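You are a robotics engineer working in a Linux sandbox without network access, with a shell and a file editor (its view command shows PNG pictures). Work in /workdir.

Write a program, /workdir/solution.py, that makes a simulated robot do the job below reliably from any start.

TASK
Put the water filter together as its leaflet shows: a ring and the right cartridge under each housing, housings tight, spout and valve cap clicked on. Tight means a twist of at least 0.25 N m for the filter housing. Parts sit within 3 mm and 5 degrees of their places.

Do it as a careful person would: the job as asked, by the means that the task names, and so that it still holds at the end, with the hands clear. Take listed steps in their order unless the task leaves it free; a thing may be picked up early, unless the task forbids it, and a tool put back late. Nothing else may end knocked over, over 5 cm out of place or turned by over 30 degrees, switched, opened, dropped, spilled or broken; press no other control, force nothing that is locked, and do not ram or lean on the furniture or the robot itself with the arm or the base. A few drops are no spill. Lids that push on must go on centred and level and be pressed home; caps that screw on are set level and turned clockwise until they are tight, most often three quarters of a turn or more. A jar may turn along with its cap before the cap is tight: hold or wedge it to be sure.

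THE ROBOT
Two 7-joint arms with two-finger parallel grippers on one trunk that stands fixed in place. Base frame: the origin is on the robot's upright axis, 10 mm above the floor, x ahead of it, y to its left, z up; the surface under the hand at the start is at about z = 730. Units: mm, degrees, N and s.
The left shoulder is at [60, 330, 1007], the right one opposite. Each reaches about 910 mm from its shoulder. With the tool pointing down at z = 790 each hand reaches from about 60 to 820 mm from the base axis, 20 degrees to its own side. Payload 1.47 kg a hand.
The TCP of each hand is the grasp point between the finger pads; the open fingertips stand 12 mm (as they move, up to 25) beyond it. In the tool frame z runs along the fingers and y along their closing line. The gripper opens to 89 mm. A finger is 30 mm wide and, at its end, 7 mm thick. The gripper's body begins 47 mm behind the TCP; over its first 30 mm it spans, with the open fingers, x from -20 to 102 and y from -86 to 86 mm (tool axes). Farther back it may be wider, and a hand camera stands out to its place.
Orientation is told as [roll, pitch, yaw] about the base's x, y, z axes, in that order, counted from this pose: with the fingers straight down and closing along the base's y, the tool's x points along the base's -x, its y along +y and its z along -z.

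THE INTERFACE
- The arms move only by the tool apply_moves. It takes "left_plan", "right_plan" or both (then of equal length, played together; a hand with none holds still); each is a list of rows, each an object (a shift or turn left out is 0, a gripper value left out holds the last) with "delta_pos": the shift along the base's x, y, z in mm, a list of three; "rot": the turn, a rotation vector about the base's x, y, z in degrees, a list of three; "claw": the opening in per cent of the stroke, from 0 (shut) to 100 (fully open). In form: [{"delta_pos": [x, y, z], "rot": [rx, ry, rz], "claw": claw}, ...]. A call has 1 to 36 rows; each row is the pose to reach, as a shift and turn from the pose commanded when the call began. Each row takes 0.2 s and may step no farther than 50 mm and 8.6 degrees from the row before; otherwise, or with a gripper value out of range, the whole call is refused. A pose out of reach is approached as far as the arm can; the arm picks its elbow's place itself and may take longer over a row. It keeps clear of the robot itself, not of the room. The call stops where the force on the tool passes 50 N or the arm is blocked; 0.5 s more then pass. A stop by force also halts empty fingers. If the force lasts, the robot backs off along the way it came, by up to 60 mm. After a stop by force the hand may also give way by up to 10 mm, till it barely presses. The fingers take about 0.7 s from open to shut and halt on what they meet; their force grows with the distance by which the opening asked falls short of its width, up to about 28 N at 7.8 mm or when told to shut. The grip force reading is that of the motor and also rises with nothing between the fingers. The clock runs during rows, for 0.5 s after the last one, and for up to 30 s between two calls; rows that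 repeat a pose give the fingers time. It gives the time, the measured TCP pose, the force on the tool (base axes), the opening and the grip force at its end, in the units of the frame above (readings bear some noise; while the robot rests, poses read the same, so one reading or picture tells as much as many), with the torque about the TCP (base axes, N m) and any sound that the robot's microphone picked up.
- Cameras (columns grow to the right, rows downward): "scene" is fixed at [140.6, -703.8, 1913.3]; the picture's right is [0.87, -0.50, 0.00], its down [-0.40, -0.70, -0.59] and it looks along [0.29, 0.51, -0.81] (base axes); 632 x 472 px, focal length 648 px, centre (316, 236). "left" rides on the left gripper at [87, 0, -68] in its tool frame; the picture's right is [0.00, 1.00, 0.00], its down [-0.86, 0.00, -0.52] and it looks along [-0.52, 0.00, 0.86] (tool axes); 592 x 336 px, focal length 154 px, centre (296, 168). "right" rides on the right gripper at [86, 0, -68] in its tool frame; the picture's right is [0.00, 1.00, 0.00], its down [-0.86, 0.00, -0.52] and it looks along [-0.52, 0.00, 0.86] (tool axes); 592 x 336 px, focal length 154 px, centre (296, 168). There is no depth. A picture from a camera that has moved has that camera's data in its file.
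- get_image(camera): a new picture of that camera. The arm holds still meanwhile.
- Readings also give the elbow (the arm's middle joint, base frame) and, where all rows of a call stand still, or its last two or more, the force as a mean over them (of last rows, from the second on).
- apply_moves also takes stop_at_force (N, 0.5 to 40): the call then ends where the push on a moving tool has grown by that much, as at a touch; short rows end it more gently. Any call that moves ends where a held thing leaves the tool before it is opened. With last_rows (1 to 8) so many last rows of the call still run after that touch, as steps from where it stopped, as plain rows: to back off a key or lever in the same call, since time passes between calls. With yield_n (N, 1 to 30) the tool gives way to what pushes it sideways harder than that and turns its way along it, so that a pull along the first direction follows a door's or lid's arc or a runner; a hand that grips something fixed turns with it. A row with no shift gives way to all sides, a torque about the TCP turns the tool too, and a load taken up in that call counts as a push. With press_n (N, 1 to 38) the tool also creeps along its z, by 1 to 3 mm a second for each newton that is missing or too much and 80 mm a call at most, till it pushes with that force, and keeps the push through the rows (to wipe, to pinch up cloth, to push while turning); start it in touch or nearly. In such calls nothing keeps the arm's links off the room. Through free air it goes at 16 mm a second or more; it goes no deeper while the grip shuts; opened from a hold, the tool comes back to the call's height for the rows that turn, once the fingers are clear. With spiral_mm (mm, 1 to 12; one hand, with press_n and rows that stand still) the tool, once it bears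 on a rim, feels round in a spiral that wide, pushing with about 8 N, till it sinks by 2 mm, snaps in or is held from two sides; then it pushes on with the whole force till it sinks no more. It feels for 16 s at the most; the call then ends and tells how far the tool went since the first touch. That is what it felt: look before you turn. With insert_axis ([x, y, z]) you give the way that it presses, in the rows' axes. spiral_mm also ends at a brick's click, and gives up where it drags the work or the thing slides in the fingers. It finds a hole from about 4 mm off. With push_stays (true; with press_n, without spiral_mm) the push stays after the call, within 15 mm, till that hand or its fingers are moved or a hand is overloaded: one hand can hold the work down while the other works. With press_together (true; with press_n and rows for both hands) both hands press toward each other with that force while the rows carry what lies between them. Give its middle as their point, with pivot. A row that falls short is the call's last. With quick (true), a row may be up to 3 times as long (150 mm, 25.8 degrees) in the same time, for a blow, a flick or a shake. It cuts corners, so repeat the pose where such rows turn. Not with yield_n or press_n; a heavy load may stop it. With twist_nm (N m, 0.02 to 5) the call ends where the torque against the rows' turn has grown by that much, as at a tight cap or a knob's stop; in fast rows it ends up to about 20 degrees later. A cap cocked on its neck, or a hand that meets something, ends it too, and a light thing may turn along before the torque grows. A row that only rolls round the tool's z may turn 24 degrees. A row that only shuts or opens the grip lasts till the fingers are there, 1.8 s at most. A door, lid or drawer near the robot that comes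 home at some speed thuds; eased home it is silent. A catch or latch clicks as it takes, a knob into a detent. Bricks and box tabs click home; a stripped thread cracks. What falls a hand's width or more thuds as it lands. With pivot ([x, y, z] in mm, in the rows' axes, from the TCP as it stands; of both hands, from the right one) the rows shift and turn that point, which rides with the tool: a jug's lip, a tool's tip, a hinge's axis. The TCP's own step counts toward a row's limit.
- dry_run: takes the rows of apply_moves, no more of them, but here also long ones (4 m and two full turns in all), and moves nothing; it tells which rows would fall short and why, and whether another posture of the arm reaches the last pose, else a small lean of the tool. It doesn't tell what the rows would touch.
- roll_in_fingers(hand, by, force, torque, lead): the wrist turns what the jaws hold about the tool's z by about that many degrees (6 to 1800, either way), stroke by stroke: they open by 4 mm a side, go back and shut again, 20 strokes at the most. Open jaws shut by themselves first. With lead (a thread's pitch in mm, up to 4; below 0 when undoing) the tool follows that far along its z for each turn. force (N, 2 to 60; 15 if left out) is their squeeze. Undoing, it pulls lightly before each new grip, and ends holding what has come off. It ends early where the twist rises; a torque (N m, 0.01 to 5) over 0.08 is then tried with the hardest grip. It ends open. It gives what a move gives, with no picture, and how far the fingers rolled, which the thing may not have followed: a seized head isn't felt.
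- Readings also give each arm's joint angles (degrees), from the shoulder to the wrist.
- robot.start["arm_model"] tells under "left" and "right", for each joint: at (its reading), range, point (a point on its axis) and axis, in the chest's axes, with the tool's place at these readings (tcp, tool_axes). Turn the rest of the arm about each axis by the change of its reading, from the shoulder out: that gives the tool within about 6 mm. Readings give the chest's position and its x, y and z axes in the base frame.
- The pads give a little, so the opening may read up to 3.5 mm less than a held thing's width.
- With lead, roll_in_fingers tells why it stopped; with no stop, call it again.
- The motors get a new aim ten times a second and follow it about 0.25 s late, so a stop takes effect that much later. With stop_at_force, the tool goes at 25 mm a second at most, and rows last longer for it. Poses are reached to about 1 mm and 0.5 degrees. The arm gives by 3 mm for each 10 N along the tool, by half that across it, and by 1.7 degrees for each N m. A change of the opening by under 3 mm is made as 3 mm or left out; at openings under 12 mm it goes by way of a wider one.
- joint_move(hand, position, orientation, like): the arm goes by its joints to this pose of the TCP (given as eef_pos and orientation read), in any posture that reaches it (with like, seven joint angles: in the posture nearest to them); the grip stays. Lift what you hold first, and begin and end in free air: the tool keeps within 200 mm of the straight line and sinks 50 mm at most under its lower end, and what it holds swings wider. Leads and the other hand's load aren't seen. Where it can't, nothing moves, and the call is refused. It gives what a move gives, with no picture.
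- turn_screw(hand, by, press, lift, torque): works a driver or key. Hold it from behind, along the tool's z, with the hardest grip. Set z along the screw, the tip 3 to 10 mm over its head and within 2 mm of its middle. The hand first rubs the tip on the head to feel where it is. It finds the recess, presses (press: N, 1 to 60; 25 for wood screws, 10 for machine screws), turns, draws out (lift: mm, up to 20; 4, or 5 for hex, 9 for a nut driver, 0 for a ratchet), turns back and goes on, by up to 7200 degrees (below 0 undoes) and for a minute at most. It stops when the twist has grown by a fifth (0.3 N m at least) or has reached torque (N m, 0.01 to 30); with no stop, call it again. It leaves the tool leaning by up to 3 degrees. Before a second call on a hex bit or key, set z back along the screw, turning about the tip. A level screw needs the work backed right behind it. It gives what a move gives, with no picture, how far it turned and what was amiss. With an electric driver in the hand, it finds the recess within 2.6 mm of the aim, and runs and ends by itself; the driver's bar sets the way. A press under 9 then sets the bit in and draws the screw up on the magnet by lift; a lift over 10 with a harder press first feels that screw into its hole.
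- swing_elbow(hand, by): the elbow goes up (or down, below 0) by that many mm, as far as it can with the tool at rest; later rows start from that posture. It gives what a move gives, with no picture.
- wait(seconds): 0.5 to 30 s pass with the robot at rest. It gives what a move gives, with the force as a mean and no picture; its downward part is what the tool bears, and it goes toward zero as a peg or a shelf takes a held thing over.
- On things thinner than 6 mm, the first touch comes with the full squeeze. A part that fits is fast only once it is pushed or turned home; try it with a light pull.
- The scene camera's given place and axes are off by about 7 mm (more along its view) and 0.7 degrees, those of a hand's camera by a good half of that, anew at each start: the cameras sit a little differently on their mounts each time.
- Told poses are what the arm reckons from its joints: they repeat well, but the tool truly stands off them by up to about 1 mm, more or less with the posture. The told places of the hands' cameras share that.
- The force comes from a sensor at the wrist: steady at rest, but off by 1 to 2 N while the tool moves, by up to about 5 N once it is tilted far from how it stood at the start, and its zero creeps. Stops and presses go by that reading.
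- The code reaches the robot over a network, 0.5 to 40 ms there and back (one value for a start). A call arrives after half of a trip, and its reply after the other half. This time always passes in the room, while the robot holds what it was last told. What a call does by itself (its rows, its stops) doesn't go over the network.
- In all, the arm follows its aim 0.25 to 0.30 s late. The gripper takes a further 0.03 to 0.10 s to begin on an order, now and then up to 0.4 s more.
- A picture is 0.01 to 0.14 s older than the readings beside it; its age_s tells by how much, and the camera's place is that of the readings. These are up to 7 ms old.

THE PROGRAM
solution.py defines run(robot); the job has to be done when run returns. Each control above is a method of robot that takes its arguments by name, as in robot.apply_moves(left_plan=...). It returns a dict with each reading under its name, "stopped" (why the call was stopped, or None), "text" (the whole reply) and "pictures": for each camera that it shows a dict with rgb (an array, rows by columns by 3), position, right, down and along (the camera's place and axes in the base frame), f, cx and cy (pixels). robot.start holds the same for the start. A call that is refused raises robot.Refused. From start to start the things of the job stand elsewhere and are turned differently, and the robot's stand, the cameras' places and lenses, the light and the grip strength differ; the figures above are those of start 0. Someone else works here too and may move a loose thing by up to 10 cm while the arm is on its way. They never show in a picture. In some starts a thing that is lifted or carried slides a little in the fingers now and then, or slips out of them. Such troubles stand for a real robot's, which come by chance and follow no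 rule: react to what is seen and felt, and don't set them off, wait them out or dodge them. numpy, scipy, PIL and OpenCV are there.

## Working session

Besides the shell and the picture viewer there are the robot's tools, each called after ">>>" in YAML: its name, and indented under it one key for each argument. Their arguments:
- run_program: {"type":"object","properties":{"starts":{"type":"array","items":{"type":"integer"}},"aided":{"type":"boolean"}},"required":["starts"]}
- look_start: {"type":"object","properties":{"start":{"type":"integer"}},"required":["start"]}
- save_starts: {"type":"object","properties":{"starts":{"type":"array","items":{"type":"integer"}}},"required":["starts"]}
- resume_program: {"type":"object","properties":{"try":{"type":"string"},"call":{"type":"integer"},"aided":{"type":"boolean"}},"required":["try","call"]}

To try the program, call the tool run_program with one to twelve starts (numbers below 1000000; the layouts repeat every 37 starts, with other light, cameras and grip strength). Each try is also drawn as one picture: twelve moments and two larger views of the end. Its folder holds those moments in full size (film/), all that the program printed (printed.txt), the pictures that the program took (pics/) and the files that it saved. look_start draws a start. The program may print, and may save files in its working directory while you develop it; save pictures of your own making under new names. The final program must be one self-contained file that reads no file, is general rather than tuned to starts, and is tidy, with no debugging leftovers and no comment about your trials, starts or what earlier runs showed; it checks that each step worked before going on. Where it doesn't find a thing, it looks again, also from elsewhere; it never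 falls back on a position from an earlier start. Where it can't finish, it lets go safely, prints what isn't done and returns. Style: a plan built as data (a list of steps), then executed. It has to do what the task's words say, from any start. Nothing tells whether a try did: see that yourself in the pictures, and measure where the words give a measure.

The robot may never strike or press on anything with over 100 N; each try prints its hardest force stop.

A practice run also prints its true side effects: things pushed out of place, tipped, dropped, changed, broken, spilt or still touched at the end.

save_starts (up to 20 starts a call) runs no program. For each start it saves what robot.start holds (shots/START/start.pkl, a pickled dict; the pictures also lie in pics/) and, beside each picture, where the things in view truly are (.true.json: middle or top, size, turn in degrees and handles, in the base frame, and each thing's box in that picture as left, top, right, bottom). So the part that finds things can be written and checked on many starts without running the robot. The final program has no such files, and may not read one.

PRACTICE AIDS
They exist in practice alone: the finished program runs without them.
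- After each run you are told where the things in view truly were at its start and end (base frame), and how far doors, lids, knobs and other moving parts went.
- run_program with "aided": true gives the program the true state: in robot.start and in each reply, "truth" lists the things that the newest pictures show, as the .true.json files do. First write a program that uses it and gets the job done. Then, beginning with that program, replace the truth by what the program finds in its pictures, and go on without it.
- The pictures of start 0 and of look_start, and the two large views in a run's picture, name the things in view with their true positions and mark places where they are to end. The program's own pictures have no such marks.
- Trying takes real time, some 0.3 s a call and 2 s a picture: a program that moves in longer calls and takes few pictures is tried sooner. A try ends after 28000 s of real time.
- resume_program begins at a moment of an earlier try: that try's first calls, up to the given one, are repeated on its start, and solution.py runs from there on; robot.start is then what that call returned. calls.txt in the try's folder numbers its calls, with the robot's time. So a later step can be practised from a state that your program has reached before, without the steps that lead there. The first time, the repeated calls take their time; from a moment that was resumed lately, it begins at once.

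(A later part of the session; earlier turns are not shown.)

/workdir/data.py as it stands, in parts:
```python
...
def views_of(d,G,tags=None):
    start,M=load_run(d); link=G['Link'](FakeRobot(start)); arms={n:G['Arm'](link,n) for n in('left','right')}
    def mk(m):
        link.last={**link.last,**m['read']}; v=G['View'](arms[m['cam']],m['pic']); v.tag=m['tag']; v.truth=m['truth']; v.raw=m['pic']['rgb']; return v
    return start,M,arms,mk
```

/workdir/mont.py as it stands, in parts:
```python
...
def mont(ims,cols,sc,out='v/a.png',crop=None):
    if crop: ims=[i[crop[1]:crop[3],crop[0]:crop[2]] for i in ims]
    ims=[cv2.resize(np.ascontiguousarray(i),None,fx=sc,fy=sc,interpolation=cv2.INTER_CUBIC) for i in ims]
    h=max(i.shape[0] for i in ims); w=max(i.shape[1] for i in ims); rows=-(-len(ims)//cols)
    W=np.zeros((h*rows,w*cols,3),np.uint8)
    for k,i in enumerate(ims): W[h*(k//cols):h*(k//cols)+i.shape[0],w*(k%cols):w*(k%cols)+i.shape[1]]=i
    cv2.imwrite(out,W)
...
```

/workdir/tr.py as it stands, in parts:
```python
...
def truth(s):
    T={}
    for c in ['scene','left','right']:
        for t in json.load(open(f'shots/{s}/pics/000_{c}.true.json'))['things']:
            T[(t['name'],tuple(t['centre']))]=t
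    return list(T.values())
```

```bash
cd /workdir && cat src/30_view.py && cat lib.py data.py t_cal.py dev/log.py mont.py tr.py
```

```text
# ---------------------------------------------------------------- pictures

WOOD = np.array([136.0, 100.0, 67.0], np.float32)   # pictures are balanced to give the bench this colour

# Membership (0 to 1) of each colour, from u = log(R/G), v = log(B/G) and the level against the bench.
COLOURS = {
    "wood": lambda u, v, level: ramp(abs(u - 0.31), 0.17, 0.11) * ramp(abs(v + 0.40), 0.21, 0.14),
    "teal": lambda u, v, level: ramp(u, -0.05, -0.25) * ramp(abs(v - 0.02), 0.22, 0.12),
    "white": lambda u, v, level: ramp(np.hypot(u - 0.05, v + 0.06), 0.27, 0.17) * ramp(level, 0.5, 0.8),
    "black": lambda u, v, level: ramp(np.hypot(u, v), 0.36, 0.24) * ramp(level, 0.85, 0.6),
    "orange": lambda u, v, level: ramp(u, 0.40, 0.50) * ramp(v + 0.25 * u, 0.0, -0.12),
    "red": lambda u, v, level: ramp(u + 2 * np.minimum(v, 0), 0.02, 0.25),
    "blue": lambda u, v, level: ramp(v, 0.24, 0.42) * ramp(u, -0.05, -0.2) * ramp(level, 0.08, 0.16),
    "tint": lambda u, v, level: ramp(v + 0.45 * u, -0.15, -0.06) * ramp(v - u, -0.12, 0.03)
    * ramp(level, 0.25, 0.45),
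}


class View:
    """A hand camera's picture, with the state of the hand when it was taken."""

    def __init__(self, arm, picture):
        self.arm, self.tool, self.gap = arm, arm.frame, arm.gap
        self.told = Frame(np.array(picture["position"], float),
                          np.array([picture["right"], picture["down"], picture["along"]], float).T)
        self.focal, self.centre = picture["f"], np.array([picture["cx"], picture["cy"]]) - 0.5
        self.rgb = picture["rgb"].astype(np.float32) + 4
        red, green, blue = cv2.split(cv2.blur(self.rgb, (5, 5)))
        bench = (abs(np.log(red / green) - 0.31) < 0.14) & (abs(np.log(blue / green) + 0.41) < 0.14)
        self.rgb *= WOOD / np.median(self.rgb[bench], axis=0) if bench.sum() > 1500 else 1
        self.layers = {"rgb": self.rgb, "open": self.unhidden()}

    def camera(self, mount=None):
        mount = self.arm.mount if mount is None else mount
        return self.told.carrying(Frame(mount[:3], rotation(mount[3:])))

    def project(self, points, mount=None):
        local = self.camera(mount).into(points)
        return local[..., :2] / np.maximum(local[..., 2:], 1.0) * self.focal + self.centre

    def unhidden(self):
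        """1 where the hand itself is not in the picture."""
        mask = np.ones(self.rgb.shape[:2], np.uint8)
        for box in hand_boxes(self.gap)[:9]:
            corners = self.project(self.tool.out(list(product(*box))))
            cv2.fillConvexPoly(mask, cv2.convexHull(np.round(corners).astype(np.int32)), 0)
        margin = 3 if self.arm.mount.any() else 21
        return cv2.erode(mask, np.ones((margin, margin), np.uint8)).astype(np.float32)

    def layer(self, name):
        if name not in self.layers:
            red, green, blue = cv2.split(cv2.GaussianBlur(self.rgb, (0, 0), 0.7))
            self.layers[name] = COLOURS[name](np.log(red / green), np.log(blue / green), green / WOOD[1])
        return self.layers[name]

    def sample(self, name, pixels):
        """A layer's values at pixels of any array shape; 0 outside the picture."""
        image, flat = self.layer(name), pixels.reshape(-1, 2)
        grid = np.resize(np.clip(flat, -9, 9999), (len(flat) // 512 + 1, 512, 2)).astype(np.float32)
        values = cv2.remap(image, grid, None, cv2.INTER_LINEAR).reshape(-1, *image.shape[2:])
        return values[:len(flat)].reshape(pixels.shape[:-1] + image.shape[2:])


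def evidence(views, colour, points):
    """The mean membership of points in a colour, over the views that show them."""
    total = seen = 0.0
    for view in views:
        pixels = view.project(points)
        weight = view.sample("open", pixels)
        total, seen = total + weight * view.sample(colour, pixels), seen + weight
    return total / np.maximum(seen, 1.0)


def grid(xs, ys, z):
    return np.stack(np.broadcast_arrays(xs[:, None], ys[None, :], z), axis=-1).astype(float)


# ---------------------------------------------------------------- shapes
# outline(eyes) takes camera places (n, 3) in the shape's own frame.  It gives points on the
# silhouette (n, k, 3), their outward normals square to the line of sight, and which of them count.

def sight_normals(points, tangents, outward, eyes):
    normals = unit(np.cross(tangents, points - eyes[:, None]))
    return normals * np.sign((normals * outward).sum(-1, keepdims=True))


class Slab:
    """A flat block with rounded edges that stands on z = 0."""

    def __init__(self, colour, back, front, width, height, fillet):
        self.colour, self.height, self.fillet = colour, height, fillet
        self.middle, self.size = np.array([(back + front) / 2, 0, 0]), np.array([front - back, width])
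        xs, ys = np.arange(back + 14, front - 13, 8.0), np.arange(12 - width / 2, width / 2 - 11, 4.0)
        self.rim = np.array([(x, s * width / 2, 0) for s in (1, -1) for x in xs]
                            + [(x, y, 0) for x in (front, back) for y in ys])
        self.outward = np.repeat(toward(np.array([90.0, -90, 0, 180])), [len(xs)] * 2 + [len(ys)] * 2, 0)

    def outline(self, eyes):
        side_shows = ((eyes[:, None] - self.rim) * self.outward).sum(-1) > 0
        z = np.where(side_shows, self.fillet, self.height - self.fillet)
        core = self.rim - self.fillet * self.outward + z[..., None] * UP
        normals = sight_normals(core, np.cross(UP, self.outward), self.outward, eyes)
        return core + self.fillet * normals, normals, np.ones(z.shape, bool)

    def outside(self, points):
        """The level distance of points from the footprint; below 0 within it."""
        beyond = abs(points - self.middle)[..., :2] - self.size / 2
        return np.linalg.norm(np.maximum(beyond, 0), axis=-1) + np.minimum(beyond.max(-1), 0)


class Drum:
    """A cylinder about the z axis."""

    def __init__(self, colour, radius, low, high, ends=(-1, 1), weight=1.0):
        self.colour, self.radius, self.low, self.high = colour, radius, low, high
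        self.ends, self.weight = ends, weight

    def outline(self, eyes):
        radial, pieces = toward(np.arange(0, 360, 10.0)), []
        wall_shows = eyes @ radial.T > self.radius
        for end in self.ends:
            z = self.high if end > 0 else self.low
            points = np.broadcast_to(self.radius * radial + z * UP, wall_shows.shape + (3,))
            normals = sight_normals(points, np.cross(UP, radial), radial + end * UP, eyes)
            pieces.append((points, normals, wall_shows != (end * (eyes[:, 2:] - z) > 0)))
        away = np.linalg.norm(eyes[:, :2], axis=1)
        spread = np.degrees(np.arccos(self.radius / np.maximum(away, self.radius)))
        heights = np.arange(self.low + 3, self.high - 2, 5.0)[:, None] * UP
        for side in (1, -1):
            normals = toward(bearing(eyes) + side * spread)[:, None] + 0 * heights
            counts = np.broadcast_to(away[:, None] > 1.5 * self.radius, normals.shape[:2])
            pieces.append((self.radius * normals + heights, normals, counts))
        return [np.concatenate(piece, axis=1) for piece in zip(*pieces)]

    def distance(self, points):
        beyond = np.stack([np.linalg.norm(points[..., :2], axis=-1) - self.radius,
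                           np.maximum(self.low - points[..., 2], points[..., 2] - self.high)], axis=-1)
        return np.linalg.norm(np.maximum(beyond, 0), axis=-1) + np.minimum(beyond.max(-1), 0)

    @cached_property
    def surface(self):
        heights = np.linspace(self.low, self.high, 2 + int(self.high - self.low) // 16)
        return np.concatenate([self.radius * toward(np.arange(0, 360, 30.0)) + z * UP for z in heights])


class Tube:
    """A round section along a curve."""

    weight = 1.0

    def __init__(self, colour, radius, curve):
        self.colour, self.radius, self.surface = colour, radius, curve
        self.tangents = unit(np.gradient(curve, axis=0))

    def outline(self, eyes):
        normals = unit(np.cross(self.tangents, self.surface - eyes[:, None]))
        normals = np.concatenate([normals, -normals], axis=1)
        points = np.tile(self.surface, (2, 1)) + self.radius * normals
        return points, normals, np.ones(normals.shape[:2], bool)

    def distance(self, points):
        return np.linalg.norm(points[..., None, :] - self.surface, axis=-1).min(-1) - self.radius


BASE = Slab("white", -130.0, 210.0, 100.0, 32.0, 4.0)    # its origin is under the middle spigot
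BOARD = Slab("teal", -140.0, 140.0, 175.0, 8.0, 0.5)


# ---------------------------------------------------------------- fitting outlines to pictures

class Edges:
    """The edges that a view shows near a shape's expected outline."""

    def __init__(self, view, shape, frame, reach):
        points, normals, counts = (a[0] for a in shape.outline(frame.into(view.camera().at)[None]))
        points, normals = points[counts], normals[counts]
        pixels = view.project(frame.out(points))
        across = view.project(frame.out(points + normals)) - pixels
        scale, across = np.linalg.norm(across, axis=1), unit(across)

        def along(name, offsets):
            return view.sample(name, pixels[:, None] + offsets[..., None] * across[:, None])

        offsets = np.arange(-reach, reach + 0.1, 0.5)[None]
        inner = (along(shape.colour, offsets - 1) + along(shape.colour, offsets - 2)) / 2
        if isinstance(shape, Slab):
            step = inner + (along("wood", offsets + 1.5) + along("wood", offsets + 3)) / 2 - 1
        else:
            step = inner - (along(shape.colour, offsets + 1) + along(shape.colour, offsets + 2)) / 2
        step *= along("open", offsets - 2) * along("open", offsets + 2)
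        best = np.argmax(step - 0.2 * abs(offsets) / reach, axis=1)
        found = offsets[0, best]
        for _ in range(2):  # place the edge finely by unmixing the colours on its two sides
            rgb = along("rgb", found[:, None] + np.linspace(-2, 2, 9))
            contrast = rgb[:, :1] - rgb[:, -1:]
            share = ((rgb - rgb[:, -1:]) * contrast).sum(-1) / ((contrast ** 2).sum(-1) + 1e-3)
            found = found + np.clip(0.5 * (np.clip(share, 0, 1).sum(1) - 0.5) - 2, -1, 1)
        good = (step[np.arange(len(best)), best] > 0.45) & (scale > 0.3)
        self.view, self.points, self.across = view, points[good], across[good]
        self.target = (pixels * across).sum(1)[good] + found[good]
        self.expected = int(((view.sample("open", pixels) > 0.9) & (scale > 0.3)).sum())

    def errors(self, frame, mount=None):
        return (self.view.project(frame.out(self.points), mount) * self.across).sum(1) - self.target


def solve(errors, start, spread):
    """Robust least squares on pixel errors, with each unknown expected within its spread of 0."""
    def residuals(x):
        e = errors(x)
        return np.concatenate([np.sign(e) * np.sqrt(np.log1p((e / 0.6) ** 2)) * 0.6, x / spread])
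    return least_squares(residuals, start, x_scale=np.minimum(spread, 1.0), max_nfev=12).x


def find_slab(views, slab, table, xs, ys, yaws, avoid=()):
    """The frame at which a slab's colour, with bare bench round it, fits the views best."""
    cell, cells = xs[1] - xs[0], grid(xs, ys, table + slab.height)
    inside, around = (evidence(views, c, cells).astype(np.float32) for c in (slab.colour, "wood"))
    for other in avoid:
        inside[slab.outside(other.into(cells)) < 20] = 0
    span = np.arange(-40, 41) * 5.0 if cell == 5 else np.arange(-200, 201, cell)
    best = (-1.0, None)
    for yaw in yaws:
        beyond = slab.outside(grid(span, span, 0.0) @ rotation(UP * yaw) + slab.middle)
        masks = (beyond < 0, (beyond > 0) & (beyond < 22))
        score = sum(cv2.filter2D(image, -1, (mask / mask.sum()).astype(np.float32), borderType=cv2.BORDER_CONSTANT)
                    for image, mask in zip((inside, around), masks))
        i, j = np.unravel_index(score.argmax(), score.shape)
        if score[i, j] > best[0]:
            best = (score[i, j], Frame.upright([xs[i], ys[j], table] - rotation(UP * yaw) @ slab.middle, yaw))
    return best[1] if best[0] > 1.15 else None


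def reverse(slab, frame):
    return frame.carrying(Frame.upright(2 * slab.middle, 180.0))


def calibrate(arms, views, slabs):
    """Fit the cameras' mounts, the bench's height and the (slab, frame) pairs to all views at once."""
    def frames(x):
        return [frame.nudged([x[1 + 3 * i], x[2 + 3 * i], x[0], 0, 0, x[3 + 3 * i]])
                for i, (_, frame) in enumerate(slabs)]

    def mounts(x):
        return dict(zip(arms, x[1 + 3 * len(slabs):].reshape(-1, 6)))

    def errors(x):
        placed, mounted = frames(x), mounts(x)
        return np.concatenate([e.errors(placed[i], mounted[e.view.arm]) for i, e in edges])

    spread = np.array([30.0] + [30, 30, 10] * len(slabs) + [4, 4, 8, 0.6, 0.6, 0.6] * len(arms))
    x = np.zeros(len(spread))
    for reach in (14, 10, 6, 3, 2):
        edges = [(i, Edges(view, slabs[i][0], frame, reach)) for i, frame in enumerate(frames(x)) for view in views]
        x = solve(errors, x, spread)
        for arm, mount in mounts(x).items():
            arm.mount = mount
    for view in views:
        view.layers["open"] = view.unhidden()
    return frames(x), float(np.median(abs(errors(x))))


import glob
exec(''.join(open(f).read() for f in sorted(glob.glob('/workdir/src/*.py'))))
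np.set_printoptions(precision=2,suppress=True,linewidth=170)
import pickle,cv2,glob,numpy as np
def load_run(d):
    start,meta=pickle.load(open(f'runs/{d}/meta.pkl','rb'))
    fs=sorted(f for f in glob.glob(f'runs/{d}/pics/*.png') if '/000_' not in f)
    fs.sort(key=lambda f:int(f.split('/')[-1].split('_')[0]))
    fs=fs[len(fs)-len(meta):]
    for m,f in zip(meta,fs):
        assert m['cam'] in f
        m['pic']['rgb']=cv2.imread(f)[...,::-1].copy(); m['file']=f
    return start,meta
class FakeRobot:
    def __init__(s,start): s.start=start
def views_of(d,G,tags=None):
    start,M=load_run(d); link=G['Link'](FakeRobot(start)); arms={n:G['Arm'](link,n) for n in('left','right')}
    def mk(m):
        link.last={**link.last,**m['read']}; v=G['View'](arms[m['cam']],m['pic']); v.tag=m['tag']; v.truth=m['truth']; v.raw=m['pic']['rgb']; return v
    return start,M,arms,mk
from lib import *; from data import *; from mont import *
import time,sys
out={}
for r in [0,4,8,9,27,29,35,30]:
    start,M,arms,mk=views_of(f'009_start{r}',globals()); t=time.time()
    V=[mk(m) for m in M if m['cam']!='scene' and m['tag'] in('survey','calib')]; S=[v for v in V if v.tag=='survey']
    xs,ys=np.arange(200,1000,5.),np.arange(-850,750,5.)
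    b=find_slab(S,BASE,740,xs,ys,range(0,180,4)); b1=find_slab(S,BOARD,740,xs,ys,range(-88,92,4)); b2=find_slab(S,BOARD,740,xs,ys,range(-88,92,4),[b1])
    t1=time.time()
    F,e=calibrate(list(arms.values()),V,[(BASE,b),(BOARD,b1),(BOARD,b2)])
    B=[t for t in start['truth'] if 'base' in t['name']][0]; f=F[0]
    if abs(wrap(f.yaw-B['yaw']))>90: f=F[0]=reverse(BASE,f)
    print(r,'err %.2f'%e,f.out([34,0,28])-B['centre'],'%.2f'%wrap(f.yaw-B['yaw']),arms['left'].mount,arms['right'].mount,'%.1f %.1f'%(t1-t,time.time()-t1))
    # check with the holes
    for a in arms.values():
        res=[]
        for X in f.out([[u,0,56] for u in(-85,0,85)]):
            obs=[]
            for v in V:
                if v.arm is not a or v.tag!='calib': continue
                u,w=np.round(v.project(X)).astype(int)
                if not(8<u<580 and 8<w<200): continue
                g=v.rgb.mean(2); q=g[w-3:w+4,u-3:u+4]; yy,xx=np.mgrid[-3:4,-3:4]; ins=xx**2+yy**2<7
                m=np.clip((q[ins].min()+np.percentile(q,80))/2-q,0,None)*ins
                obs.append((v,[u+(m*xx).sum()/m.sum(),w+(m*yy).sum()/m.sum()]))
            res.append(least_squares(lambda d:np.concatenate([v.project(X+d)-o for v,o in obs]),np.zeros(3),loss='soft_l1',f_scale=.3).x@f.axes)
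        print('    ',*res)
    out[r]=(F,{n:a.mount for n,a in arms.items()})
pickle.dump({r:([tuple(f) for f in F],m) for r,(F,m) in out.items()},open('cal9.pkl','wb'))

# ---- development logging
import pickle, time
class Spy:
    def __init__(s, robot):
        s.r=robot; s.start=robot.start; s.Refused=robot.Refused; s.meta=[]; s.n=0; s.f=open('log.txt','w'); s.truth={}
    def __getattr__(s, name):
        def f(**kw):
            s.n+=1
            try: r=getattr(s.r,name)(**kw)
            except s.Refused as e:
                s.f.write('%d %s REFUSED %s\n'%(s.n,name,e)); raise
            h=kw.get('hand') or kw.get('camera') or ('left' if 'left_plan' in kw else 'right')
            if name=='get_image':
                s.meta.append(dict(n=s.n,cam=h,tag=TAG[0],truth=r.get('truth'),read={k:v for k,v in r.items() if k.startswith(('left','right'))},pic={k:v for k,v in r['pictures'][h].items() if k!='rgb'}))
                pickle.dump((dict((k,v) for k,v in s.start.items() if k!='pictures'),s.meta),open('meta.pkl','wb'))
                s.f.write('%d pic %s #%d\n'%(s.n,h,len(s.meta)-1))
                if r.get('truth'): s.truth=r['truth']
            elif name=='dry_run': s.f.write('%d dry %s\n'%(s.n,r['text'][:400]))
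            else:
                o={k:v for k,v in kw.items() if 'plan' not in k and k not in('hand','position','orientation','like')}
                ex=[l[:150] for l in r['text'].split('\n') if not l.startswith(('left_','right_','chest','time_s')) and 'joints allow' not in l]
                s.f.write('%d t%.0f %s %s %d %s -> %s %s F%s Tz%s g%s/%s q%s %s\n'%(s.n,r['time_s'],name[:5],h[0],len(kw.get(h+'_plan',[])),o or '',r[h+'_eef_pos'],r[h+'_orientation'],r[h+'_force'],r[h+'_wrist_torque'][2],r[h+'_finger_gap'],r[h+'_grasp_force'],[round(q) for q in r[h+'_joint angles']],ex or ''))
            s.f.flush()
            return r
        return f
TAG=['']
import sys,pickle,cv2,numpy as np
def load(f):
    return pickle.load(open(f,'rb'))['rgb'][...,::-1] if f.endswith('pkl') else cv2.imread(f)
def mont(ims,cols,sc,out='v/a.png',crop=None):
    if crop: ims=[i[crop[1]:crop[3],crop[0]:crop[2]] for i in ims]
    ims=[cv2.resize(np.ascontiguousarray(i),None,fx=sc,fy=sc,interpolation=cv2.INTER_CUBIC) for i in ims]
    h=max(i.shape[0] for i in ims); w=max(i.shape[1] for i in ims); rows=-(-len(ims)//cols)
    W=np.zeros((h*rows,w*cols,3),np.uint8)
    for k,i in enumerate(ims): W[h*(k//cols):h*(k//cols)+i.shape[0],w*(k%cols):w*(k%cols)+i.shape[1]]=i
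    cv2.imwrite(out,W)
if __name__=='__main__':
    a=sys.argv[1:]; crop=None
    if a[2].count(',')==3: crop=list(map(int,a.pop(2).split(',')))
    mont([load(f) for f in a[2:]],int(a[0]),float(a[1]),crop=crop)
import json,glob
def truth(s):
    T={}
    for c in ['scene','left','right']:
        for t in json.load(open(f'shots/{s}/pics/000_{c}.true.json'))['things']:
            T[(t['name'],tuple(t['centre']))]=t
    return list(T.values())
```

View /workdir/start0/pics/000_scene.png

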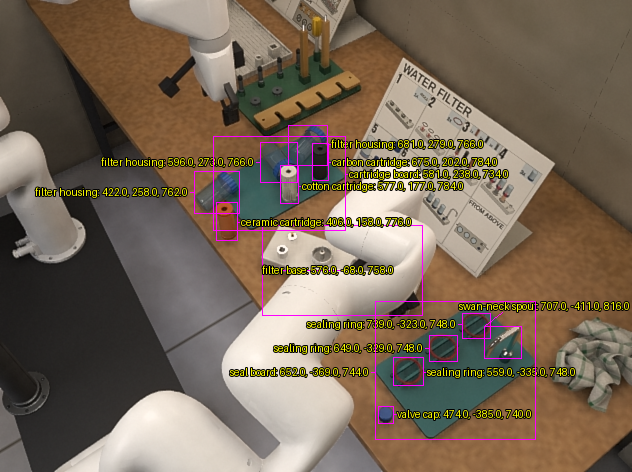

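```bash
cd /workdir && cat dev/c1.py && cat > t_show.py <<'E'
from lib import *; from data import *; from mont import *
import sys
start,M,arms,mk=views_of(f'009_start{sys.argv[1]}',globals())
print([(i,m['cam'][0],m['tag']) for i,m in enumerate(M)])
mont([m['pic']['rgb'][...,::-1] for m in M if m['cam']!='scene' and m['tag']=='survey'],2,1.4)
for t in start['truth']: print({k:v for k,v in t.items() if k!='box'})
E
python t_show.py 27
```

```text
def run(robot):
    spy=Spy(robot); link=Link(spy); arms={n:Arm(link,n) for n in('left','right')}
    T=robot.start['truth']; g=lambda n:[t for t in T if n in t['name']]
    z0=g('filter base')[0]['foot_top_z'][0]
    def pic(a,tag): TAG[0]=tag; link.call('get_image',camera=a if isinstance(a,str) else a.name)
    for a in arms.values():
        p=a.pose; a.move(Pose(np.array([min(p.at[0],450),p.at[1],1080]),p.turn,p.lean)); a.untangle()
    pic('scene','survey')
    def eye_pose(a,eye,rel,lean):
        turn=bearing(eye-a.shoulder)+rel; P=Pose(np.zeros(3),turn,lean)
        return P.shifted(eye-P.frame.out(CAMERA))
    for a in arms.values():
        pic(a,'survey')
        a.move(Pose(np.array([470,130*a.side,1040.]),-a.side*10,33)); pic(a,'survey')
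        a.move(Pose(np.array([520,400*a.side,1040.]),0,33)); pic(a,'survey')
        c=np.array(g('filter base')[0]['centre']); d=c-a.shoulder; d[2]=0; r=min(np.linalg.norm(d)-40,540); c=a.shoulder+unit(d)*r; c[2]=z0+190
        hd=bearing(d)
        for rel,lean in[(-90,0),(0,35),(0,-15),(90,0)]:
            a.move(Pose(c,hd+rel,lean)); pic(a,'calib')
        for n in (['ic cartridge','on cartridge','housing'] if a.name=='left' else ['ring','valve','spout']):
            for t in g(n)[:1 if n=='ring' else 3]:
                c=np.array(t['centre']); top=t['foot_top_z'][1]
                if n=='spout': c=c-36*toward(t['yaw'])
                h=z0+(200 if n=='spout' else 145 if a.name=='left' else 90)
                P=eye_pose(a,np.array([c[0],c[1],h+103]),0,31)
                hi=max(a.pose.at[2],h)
                a.move(a.pose.at_height(hi),P.at_height(hi),P); pic(a,'above '+t['name'])
                P=Pose(np.array([c[0],c[1],h]),P.turn+(0 if n=='spout' else 70),0)
                if a.slack(P)<5: P=Pose(P.at,bearing(c-a.shoulder),22)
                a.move(P); pic(a,'hover '+t['name'])
        a.move(a.pose.at_height(z0+200),a.park_pose())
[(0, 's', 'survey'), (1, 'l', 'survey'), (2, 'l', 'survey'), (3, 'l', 'survey'), (4, 'l', 'calib'), (5, 'l', 'calib'), (6, 'l', 'calib'), (7, 'l', 'calib'), (8, 'l', 'above ceramic cartridge'), (9, 'l', 'hover ceramic cartridge'), (10, 'l', 'above cotton cartridge'), (11, 'l', 'hover cotton cartridge'), (12, 'l', 'above carbon cartridge'), (13, 'l', 'hover carbon cartridge'), (14, 'l', 'above filter housing'), (15, 'l', 'hover filter housing'), (16, 'l', 'above filter housing'), (17, 'l', 'hover filter housing'), (18, 'l', 'above filter housing'), (19, 'l', 'hover filter housing'), (20, 'r', 'survey'), (21, 'r', 'survey'), (22,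 'r', 'survey'), (23, 'r', 'calib'), (24, 'r', 'calib'), (25, 'r', 'calib'), (26, 'r', 'calib'), (27, 'r', 'above sealing ring'), (28, 'r', 'hover sealing ring'), (29, 'r', 'above valve cap'), (30, 'r', 'hover valve cap'), (31, 'r', 'above swan-neck spout'), (32, 'r', 'hover swan-neck spout')]
{'name': 'filter base', 'centre': [603.0, -230.0, 765.0], 'size': [352.0, 100.0, 56.0], 'yaw': -90.0, 'tilt': 0, 'foot_top_z': [737.0, 793.0]}
{'name': 'cotton cartridge', 'centre': [632.0, 11.0, 791.0], 'size': [37.0, 35.0, 92.0], 'yaw': -100.0, 'tilt': 0, 'foot_top_z': [745.0, 837.0]}
{'name': 'carbon cartridge', 'centre': [735.0, 9.0, 791.0], 'size': [37.0, 35.0, 92.0], 'yaw': 93.0, 'tilt': 0, 'foot_top_z': [745.0, 837.0]}
{'name': 'ceramic cartridge', 'centre': [506.0, 36.0, 791.0], 'size': [37.0, 35.0, 92.0], 'yaw': -28.0, 'tilt': 0, 'foot_top_z': [745.0, 837.0]}
{'name': 'sealing ring', 'centre': [474.0, -496.0, 755.0], 'size': [56.0, 56.0, 4.0], 'yaw': -102.0, 'tilt': 0, 'foot_top_z': [753.0, 757.0]}
{'name': 'sealing ring', 'centre': [562.0, -514.0, 755.0], 'size': [56.0, 56.0, 4.0], 'yaw': -102.0, 'tilt': 0, 'foot_top_z': [753.0, 757.0]}
{'name': 'sealing ring', 'centre': [651.0, -532.0, 755.0], 'size': [56.0, 56.0, 4.0], 'yaw': -102.0, 'tilt': 0, 'foot_top_z': [753.0, 757.0]}
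{'name': 'filter housing', 'centre': [527.0, 116.0, 771.0], 'size': [57.0, 57.0, 96.0], 'yaw': -133.0, 'tilt': 90, 'foot_top_z': [743.0, 800.0]}
{'name': 'filter housing', 'centre': [620.0, 100.0, 773.0], 'size': [57.0, 57.0, 96.0], 'yaw': 2.0, 'tilt': 92, 'foot_top_z': [743.0, 803.0]}
{'name': 'filter housing', 'centre': [736.0, 78.0, 793.0], 'size': [57.0, 57.0, 96.0], 'yaw': -100.0, 'tilt': 0, 'foot_top_z': [745.0, 841.0]}
{'name': 'swan-neck spout', 'centre': [597.0, -608.0, 823.0], 'size': [90.0, 18.0, 156.0], 'yaw': 168.0, 'tilt': 1, 'foot_top_z': [744.0, 902.0]}
{'name': 'valve cap', 'centre': [368.0, -604.0, 747.0], 'size': [27.0, 27.0, 19.0], 'yaw': -150.0, 'tilt': 0, 'foot_top_z': [737.0, 756.0]}
{'name': 'seal board', 'centre': [554.0, -553.0, 751.0], 'size': [175.0, 280.0, 28.0], 'yaw': -102.0, 'tilt': 0, 'foot_top_z': [737.0, 765.0]}
{'name': 'cartridge board', 'centre': [640.0, 55.0, 741.0], 'size': [175.0, 280.0, 8.0], 'yaw': -100.0, 'tilt': 0, 'foot_top_z': [737.0, 745.0]}
```

View /workdir/v/a.png

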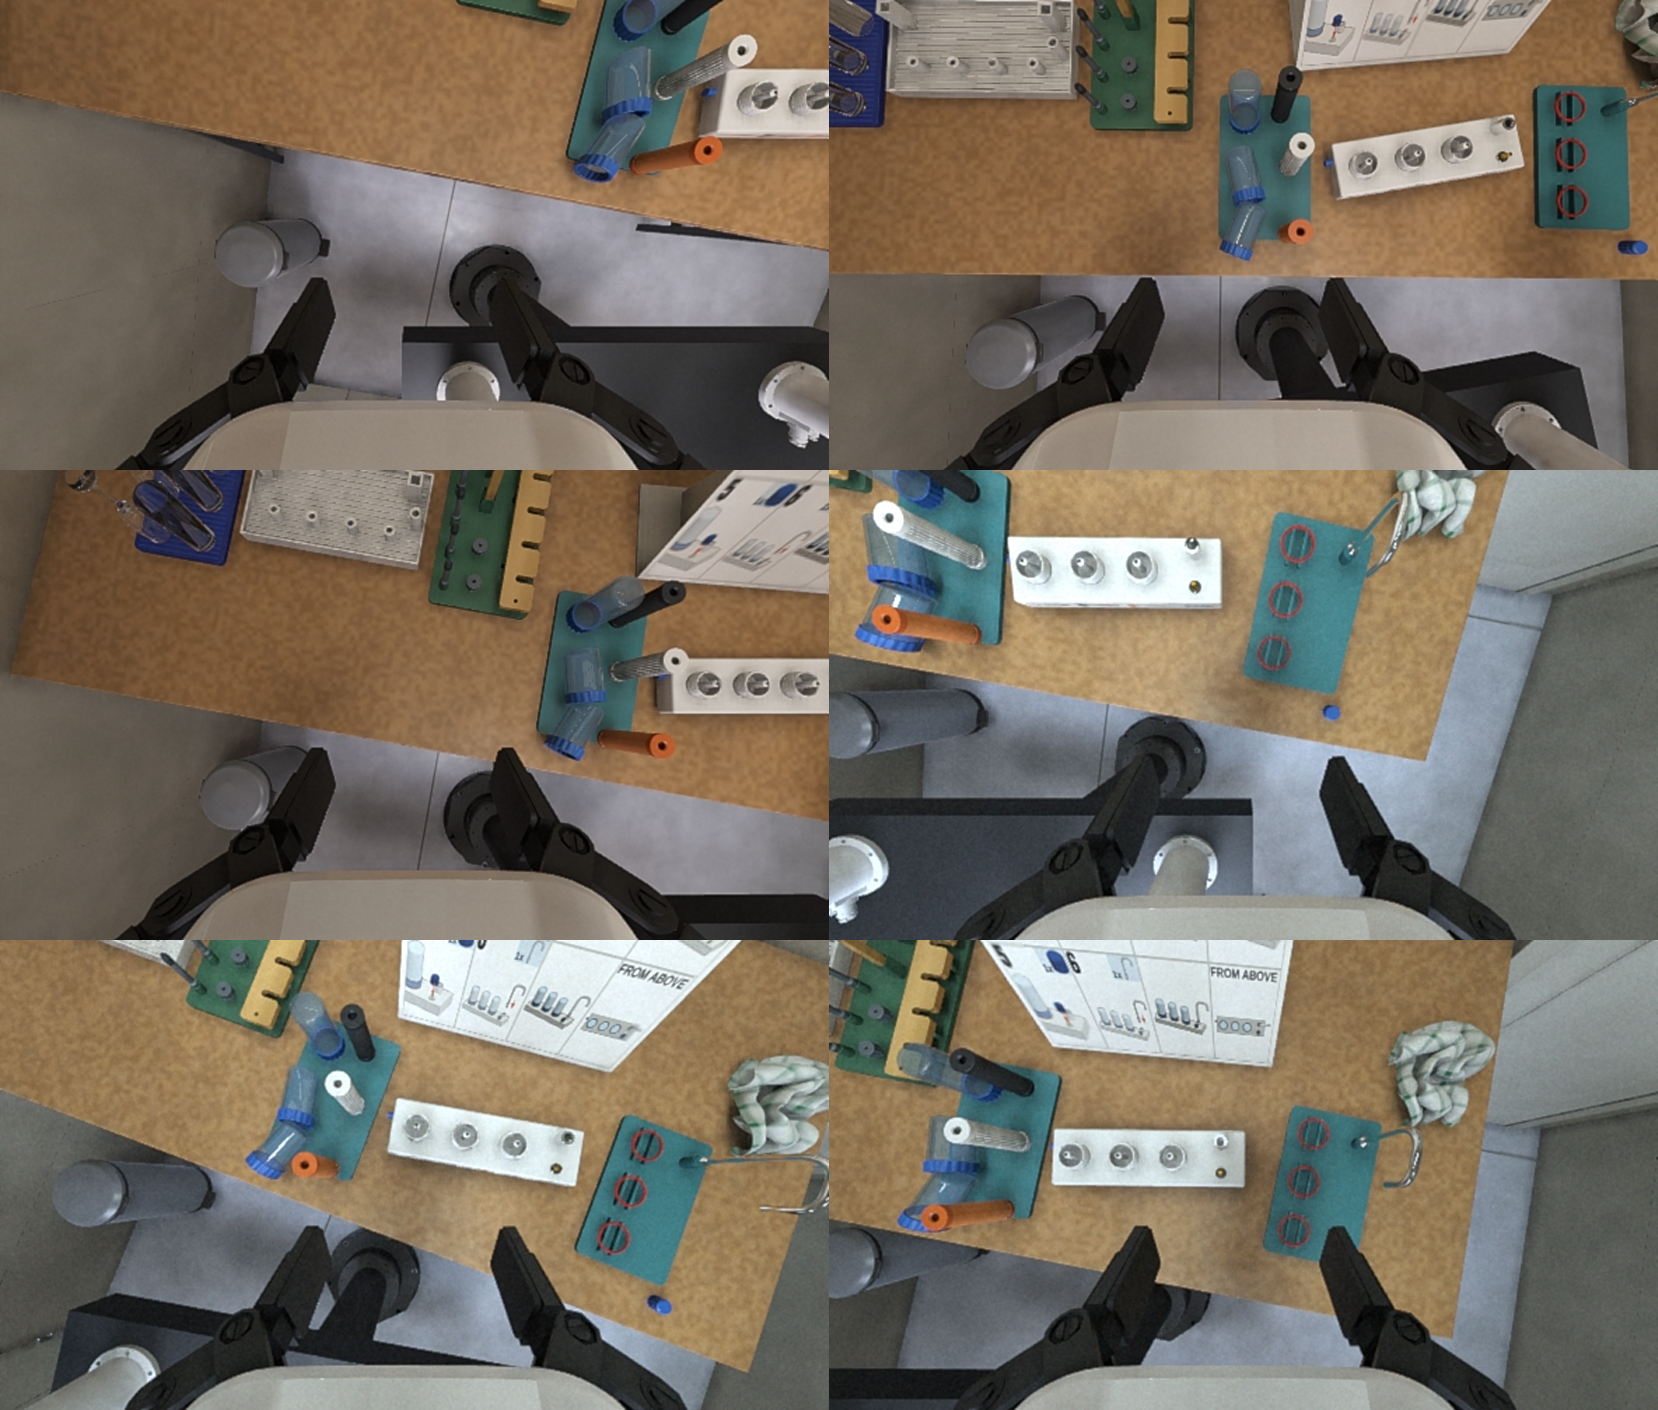

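```bash
cd /workdir && sed -i 's/    return best\[1\] if best\[0\] > 1.15 else None/    print("%.2f"%best[0],end=" ")\n    return best[1] if best[0] > 0.85 else None/' src/30_view.py && python t_cal.py; sed -i '/print("%.2f"%best\[0\]/d' src/30_view.py; python - <<'E'
from tr import *
import numpy as np
for s in range(37):
    T=truth(s); g=lambda n:[t for t in T if n in t['name']]
    f=lambda t:'%d,%d'%tuple(t['centre'][:2])
    b=g('filter base')[0]
    print(s,'z',b['foot_top_z'][0],'B',f(b),b['yaw'],'CB',*[(f(t),t['yaw']) for t in g('cartridge board')],'SB',*[f(t) for t in g('seal board')],'H',*[f(t)+('L' if t['tilt']>30 else '') for t in g('housing')])
E
```

```text
1.53 1.57 1.17 0 err 0.16 [ 0.92 -0.48  0.15] -0.13 [ 4.11 -3.1   0.31 -0.23 -0.11  0.11] [-3.14  1.78 -6.99 -0.01 -0.27  0.15] 0.8 1.3
     [0.17 0.09 1.2 ] [-0.19 -0.07  0.41] [ 0.21 -0.24 -0.15]
     [ 0.04 -0.26  0.32] [ 0.3  -0.29  0.17] [ 0.62 -0.11 -0.39]
1.48 1.57 1.23 4 err 0.18 [ 0.96  0.63 -0.53] 0.00 [ 3.37 -1.88 -1.86 -0.05 -0.14  0.27] [ 1.48  3.69 -5.61 -0.13  0.19  0.01] 0.7 1.3
     [ 0.03 -0.2   0.14] [0.05 0.24 0.28] [0.28 0.33 0.21]
     [-0.15 -0.07  0.28] [-0.29  0.25  0.13] [0.46 0.06 0.77]
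1.63 1.58 1.24 8 err 0.18 [-0.4  -0.43 -0.61] -0.07 [ 1.88 -2.05 -4.07  0.17  0.1   0.01] [ 1.43  1.33 -1.19 -0.12 -0.4   0.16] 0.7 1.3
     [-0.28 -0.26  0.73] [-0.19 -0.18  0.89] [ 0.02 -0.19 -0.04]
     [-0.09 -0.12  0.28] [-0.02 -0.39 -0.18] [ 0.03 -0.23  0.26]
1.64 1.59 1.20 9 err 0.16 [ 0.07 -0.43  0.3 ] 0.00 [ 5.04  2.31 -6.53  0.06 -0.15  0.25] [-2.55 -1.56 -0.14 -0.54  0.15 -0.16] 0.8 1.3
     [-0.85  0.68  2.72] [-0.05  0.36  1.52] [0.28 0.54 1.33]
     [0.14 0.29 0.67] [ 0.19 -0.02 -0.45] [ 0.07 -0.16  0.63]
1.70 1.59 1.13 27 err 0.18 [-1.06 -0.66 -0.93] -0.17 [ 1.11 -1.98 -5.76 -0.18  0.25 -0.08] [ 0.98 -4.8  -3.17 -0.01  0.12 -0.29] 0.7 1.3
     [-0.19  0.7   0.22] [-0.02  0.6   0.36] [-0.25  0.47  0.32]
     [-0.12  0.27  0.72] [-0.26  0.42  0.13] [0.02 0.28 0.04]
1.61 1.50 1.26 29 err 0.27 [ 0.61  1.15 -0.32] 0.25 [ 4.03  3.08  8.06 -0.22  0.39  0.47] [ 0.48 -3.22  2.02  0.38  0.3  -0.26] 0.7 1.6
     [0.15 0.55 0.92] [0.55 0.59 0.3 ] [0.37 0.04 1.4 ]
     [-0.16 -0.22 -0.74] [ 0.01 -0.26 -0.84] [ 0.74 -0.36 -0.93]
1.62 1.62 1.27 35 err 0.19 [-0.24  0.31 -1.13] -0.19 [ 2.04 -1.97 -1.4  -0.16 -0.02 -0.39] [-2.61 -0.31 -2.23 -0.19  0.16  0.48] 0.7 1.2
     [0.14 0.26 1.13] [0.   0.55 1.39] [0.07 0.58 1.59]
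     [-0.51 -0.13  0.73] [-0.09  0.08 -0.56] [-0.1   0.08  0.09]
1.44 1.55 1.17 30 err 0.21 [ 0.6  -1.11 -0.24] -0.20 [ 2.17 -0.85  0.29 -0.12  0.18  0.09] [-1.58  3.88 -3.45  0.21  0.25 -0.09] 0.7 1.4
     [-0.39  0.52  0.18] [0.13 0.52 0.26] [0.44 0.49 0.15]
     [-0.58  0.12 -0.57] [-0.27  0.14 -0.76] [ 0.27  0.03 -0.1 ]
0 z 730.0 B 576,-68 127.0 CB ('581,238', -84.0) SB 652,-369 H 422,258L 596,273L 681,279L
1 z 749.0 B 564,41 -97.0 CB ('543,337', -86.0) SB 581,-290 H 450,370 540,376 630,383
2 z 745.0 B 546,-143 30.0 CB SB 553,-480 H 508,189 598,181 688,173
3 z 733.0 B 509,-60 -102.0 CB ('515,230', -95.0) SB 467,-371 H 429,278 519,270 608,262
4 z 731.0 B 598,171 -136.0 CB ('584,418', -80.0) SB 697,-193 H 450,437L 577,457 666,473
5 z 733.0 B 542,-66 51.0 CB ('550,254', -86.0) SB 590,-342 H 457,288 547,294 637,300
6 z 738.0 B 596,-218 -30.0 CB SB 550,-434 H 617,204 706,189 795,174
7 z 742.0 B 515,-155 -35.0 CB ('595,181', -94.0) SB 552,-454 H 507,226 597,221 687,215
8 z 744.0 B 593,-68 159.0 CB SB 626,-361 H 484,272 574,277 664,282
9 z 743.0 B 580,-193 -5.0 CB ('601,149', -92.0) SB 577,-440 H 447,179L 603,189 693,185
10 z 732.0 B 623,-137 60.0 CB ('637,164', -88.0) SB H 545,200 635,204 725,208
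11 z 739.0 B 591,98 134.0 CB ('585,396', -82.0) SB 654,-228 H 460,424L 579,435 668,448
12 z 732.0 B 588,-115 72.0 CB ('647,168', -91.0) SB 635,-422 H 558,210 648,208 738,206
13 z 748.0 B 558,-12 -152.0 CB ('480,337', -77.0) SB H 340,341L 472,376 559,396
14 z 748.0 B 500,-118 173.0 CB ('561,135', -95.0) SB 495,-493 H 437,186L 564,175 654,167
15 z 731.0 B 527,8 -46.0 CB ('548,275', -99.0) SB 537,-360 H 465,328 554,315 643,302
16 z 733.0 B 566,-58 95.0 CB ('559,238', -93.0) SB 520,-372 H 471,283 561,278 651,273
17 z 737.0 B 562,127 -26.0 CB ('552,386', -79.0) SB H 456,409 543,412L 633,442
18 z 749.0 B 632,6 -31.0 CB ('668,264', -93.0) SB 631,-347 H 580,308 670,304 760,300
19 z 739.0 B 444,-142 -120.0 CB ('512,163', -93.0) SB 491,-454 H 424,207 514,203 604,198
20 z 732.0 B 614,-103 41.0 CB ('713,194', -97.0) SB 585,-391 H 628,244 718,233 807,222
21 z 732.0 B 481,-139 51.0 CB ('561,142', -101.0) SB 451,-437 H 480,199 569,182 657,165
22 z 738.0 B 445,-111 120.0 CB ('540,196', -96.0) SB 450,-410 H 454,245 544,236 633,227
23 z 735.0 B 542,-206 -161.0 CB SB 476,-509 H 558,132 646,112 734,91
24 z 732.0 B 519,16 -163.0 CB ('477,320', -80.0) SB H 382,345 490,350L 559,375
25 z 731.0 B 543,-188 143.0 CB ('597,114', -99.0) SB 491,-494 H 514,167 603,154 692,140
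26 z 739.0 B 466,139 -29.0 CB ('441,397', -83.0) SB 507,-189 H 347,426 436,437 526,448
27 z 737.0 B 603,-230 -90.0 CB ('640,55', -100.0) SB 554,-553 H 527,116L 620,100L 736,78
28 z 737.0 B 553,19 127.0 CB ('518,305', -90.0) SB 528,-291 H 428,344 520,322L 608,345
29 z 750.0 B 540,3 -53.0 CB ('541,299', -85.0) SB 594,-297 H 403,328L 537,338 627,346
30 z 731.0 B 530,-57 -33.0 CB ('571,289', -90.0) SB 600,-344 H 457,327L 571,329 661,330
31 z 748.0 B 457,-89 -129.0 CB ('550,198', -97.0) SB 480,-419 H 465,248 554,238 644,227
32 z 738.0 B 571,108 -78.0 CB ('523,408', -80.0) SB 639,-187 H 403,426L 516,447 605,463
33 z 733.0 B 482,-25 -59.0 CB ('536,254', -100.0) SB 459,-375 H 454,309 543,294 631,279
34 z 741.0 B 532,8 24.0 CB ('464,371', -78.0) SB 608,-244 H 368,392 456,410 544,428
35 z 739.0 B 603,-91 46.0 CB ('644,184', -89.0) SB H 493,223L 643,224 733,225
36 z 742.0 B 521,-33 26.0 CB ('573,237', -97.0) SB H 489,287 578,277 667,266
```

```bash
cd /workdir && cat > t_show.py <<'E'
from lib import *; from data import *; from mont import *
import sys
ims=[]
for r in [0,4,8,9,27,29]:
    start,M,arms,mk=views_of(f'009_start{r}',globals())
    ims+=[m['pic']['rgb'][40:250,176:416,::-1] for m in M if 'spout' in m['tag']]
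mont(ims,4,1.7)
E
python t_show.py; grep -v pic runs/009_start27/log.txt | cut -c1-220 | head -30; ls runs/00[5-8]*/
```

```text
1 t1 apply l 2  -> [383.7, 79.5, 1079.9] [0.0, 0.0, 0.0] F[0.0, -0.1, 0.1] Tz0.0 g88.7/0.1 q[41, -13, -3, 112, -1, 81, -142] 
2 t4 joint l 0  -> [369.8, 440.0, 1036.9] [0.0, 24.8, -179.8] F[-0.1, -0.2, 0.1] Tz0.01 g88.7/0.1 q[-39, -50, 10, 152, 24, 58, -40] 
3 t5 apply r 4  -> [413.2, -270.2, 1080.0] [0.0, 0.0, 0.0] F[-0.2, 0.1, 0.0] Tz0.0 g88.7/0.0 q[83, -45, -49, 119, -32, 94, -138] 
4 t8 joint r 0  -> [369.6, -440.4, 1037.0] [0.0, 24.9, 179.8] F[0.3, 0.3, -0.3] Tz-0.03 g88.7/0.0 q[-39, -50, 10, 152, 24, 58, -40] 
7 t11 apply l 10  -> [470.0, 130.0, 1039.6] [0.2, 33.0, 170.1] F[-0.5, 0.0, 0.2] Tz0.02 g88.7/0.2 q[-29, -42, 52, 140, 40, 40, -11] 
9 t13 apply l 9  -> [520.1, 400.6, 1040.2] [0.1, 33.1, 179.8] F[-0.4, 0.0, 0.0] Tz0.01 g88.7/0.1 q[-43, -27, 30, 140, 35, 36, -36] 
11 t18 apply l 21  -> [435.6, -58.2, 927.2] [-0.2, -0.1, 44.2] F[0.0, -0.1, 0.2] Tz0.0 g88.7/0.1 q[2, 22, 51, 104, -20, 63, -76] 
13 t22 apply l 15  -> [435.7, -57.3, 926.7] [-0.1, 35.4, 134.3] F[-0.3, -0.2, 0.4] Tz0.03 g88.7/0.2 q[-1, 1, 46, 140, -7, 4, 6] 
15 t24 apply l 9  -> [436.3, -57.7, 927.0] [0.1, -15.0, 134.0] F[0.1, 0.1, 0.1] Tz0.01 g88.7/0.0 q[17, 34, 40, 83, -19, 86, 12] 
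17 t28 apply l 15  -> [435.8, -57.4, 927.4] [0.1, -0.3, -135.8] F[0.0, -0.1, 0.1] Tz0.0 g88.7/0.0 q[20, 17, 29, 104, -9, 61, 96] 
19 t32 apply l 18  -> [473.7, 56.9, 881.7] [-0.1, 31.0, 146.7] F[-0.3, -0.4, 0.3] Tz0.04 g88.7/0.1 q[16, 0, 17, 147, -1, 2, 1] 
21 t35 apply l 13  -> [506.2, 36.7, 882.1] [0.0, 0.1, -143.6] F[0.0, 0.1, 0.1] Tz0.0 g88.7/0.1 q[20, 18, 15, 109, -6, 54, 74] 
23 t39 apply l 14  -> [597.1, 29.8, 882.6] [-0.3, 31.0, 150.8] F[-0.5, -0.1, 0.3] Tz0.03 g88.7/0.0 q[8, 20, 20, 120, -27, 11, 20] 
25 t42 apply l 13  -> [632.1, 10.3, 881.8] [0.1, 0.0, -139.1] F[0.1, -0.1, 0.1] Tz0.0 g88.7/0.1 q[22, 42, 11, 72, -8, 67, 74] 
27 t45 apply l 14  -> [699.9, 26.3, 881.6] [0.4, 31.1, 154.5] F[-0.2, -0.2, 0.1] Tz0.01 g88.7/0.1 q[7, 36, 20, 96, -26, 20, 17] 
29 t47 apply l 4  -> [734.6, 9.4, 882.5] [-0.3, 21.8, 154.6] F[-0.1, -0.2, 0.1] Tz0.01 g88.7/0.1 q[11, 48, 22, 72, -23, 42, 12] 
31 t50 apply l 11  -> [491.2, 131.8, 882.4] [0.1, 31.1, 155.2] F[-0.2, -0.2, 0.2] Tz0.02 g88.7/0.0 q[-8, -4, 36, 151, 19, 2, -15] 
33 t53 apply l 13  -> [527.6, 116.2, 882.5] [0.2, 0.0, -134.4] F[0.0, 0.0, 0.1] Tz0.0 g88.7/0.1 q[-21, 20, 49, 114, -19, 54, 83] 
35 t56 apply l 14  -> [583.2, 114.8, 881.8] [-0.6, 31.0, 157.6] F[-0.4, 0.0, 0.2] Tz0.02 g88.7/0.0 q[-30, 19, 49, 128, -53, 13, 40] 
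37 t60 apply l 13  -> [620.3, 100.0, 882.1] [0.2, 0.2, -132.4] F[0.0, 0.0, 0.2] Tz-0.01 g88.7/0.1 q[-8, 37, 40, 89, -26, 64, 85] 
39 t63 apply l 14  -> [699.1, 91.0, 882.1] [0.1, 30.8, 159.6] F[-0.2, -0.2, 0.4] Tz0.02 g88.7/0.0 q[-19, 40, 45, 100, -56, 27, 36] 
41 t64 apply l 4  -> [735.8, 78.2, 881.3] [0.2, 21.8, 159.5] F[-0.3, -0.1, 0.3] Tz0.02 g88.7/0.1 q[-12, 50, 46, 80, -47, 46, 25] 
43 t69 apply l 18  -> [370.5, 440.5, 1037.7] [0.0, 25.3, -179.8] F[-0.1, -0.1, 0.1] Tz0.02 g88.7/0.1 q[-147, 69, 141, 150, -43, 69, 16] 
45 t71 apply r 10  -> [469.7, -129.9, 1040.2] [-0.2, 32.9, -170.2] F[-0.2, 0.2, -0.5] Tz-0.04 g88.7/0.0 q[-30, -43, 52, 140, 41, 41, -11] 
47 t74 apply r 9  -> [519.8, -401.1, 1039.8] [0.1, 33.1, -179.7] F[0.0, 0.0, -0.3] Tz-0.01 g88.7/0.0 q[-42, -27, 30, 140, 35, 36, -36] 
49 t77 apply r 14  -> [563.9, -236.0, 927.1] [-0.2, 0.1, 100.4] F[0.0, -0.1, -0.2] Tz0.01 g88.7/0.1 q[-104, -30, 104, 110, 32, 66, 67] 
51 t81 apply r 15  -> [563.6, -237.4, 926.8] [0.2, 34.9, -169.6] F[0.1, 0.2, -0.3] Tz-0.04 g88.7/0.1 q[-42, -6, 56, 144, 24, 5, -18] 
53 t83 apply r 9  -> [564.3, -237.3, 927.3] [0.1, -15.0, -169.8] F[-0.3, -0.1, 0.0] Tz0.03 g88.7/0.1 q[-30, 32, 51, 92, -22, 84, 16] 
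55 t87 apply r 15  -> [563.4, -237.1, 926.5] [-0.1, 0.2, -79.4] F[-0.7, 0.0, -0.4] Tz0.0 g88.7/0.1 q[-55, 32, 77, 109, -34, 67, -66] 
57 t92 apply r 24  -> [437.5, -482.1, 827.1] [0.3, 30.8, 158.4] F[-0.1, 0.2, -0.4] Tz-0.02 g88.7/0.1 q[-123, 9, 87, 150, -108, 0, 91] 
runs/005_start21/:
calls.txt
film
film.png
p000.pkl
p001.pkl
p002.pkl
p003.pkl
p004.pkl
p005.pkl
p006.pkl
p007.pkl
p008.pkl
p009.pkl
p010.pkl
p011.pkl
p012.pkl
p013.pkl
p014.pkl
p015.pkl
p016.pkl
p017.pkl
p018.pkl
p019.pkl
p020.pkl
pics
printed.txt
solution.py

runs/006_start21/:
calls.txt
film
film.png
p000.pkl
p001.pkl
p002.pkl
p003.pkl
p004.pkl
p005.pkl
p006.pkl
p007.pkl
p008.pkl
p009.pkl
p010.pkl
p011.pkl
p012.pkl
p013.pkl
pics
printed.txt
solution.py

runs/007_start21/:
calls.txt
film
film.png
p000.pkl
p001.pkl
p002.pkl
p003.pkl
p004.pkl
p005.pkl
p006.pkl
p007.pkl
p008.pkl
p009.pkl
p010.pkl
p011.pkl
p012.pkl
p013.pkl
p014.pkl
pics
printed.txt
solution.py

runs/008_start21/:
calls.txt
film
film.png
p000.pkl
p001.pkl
p002.pkl
p003.pkl
p004.pkl
p005.pkl
p006.pkl
p007.pkl
p008.pkl
pics
printed.txt
solution.py
```

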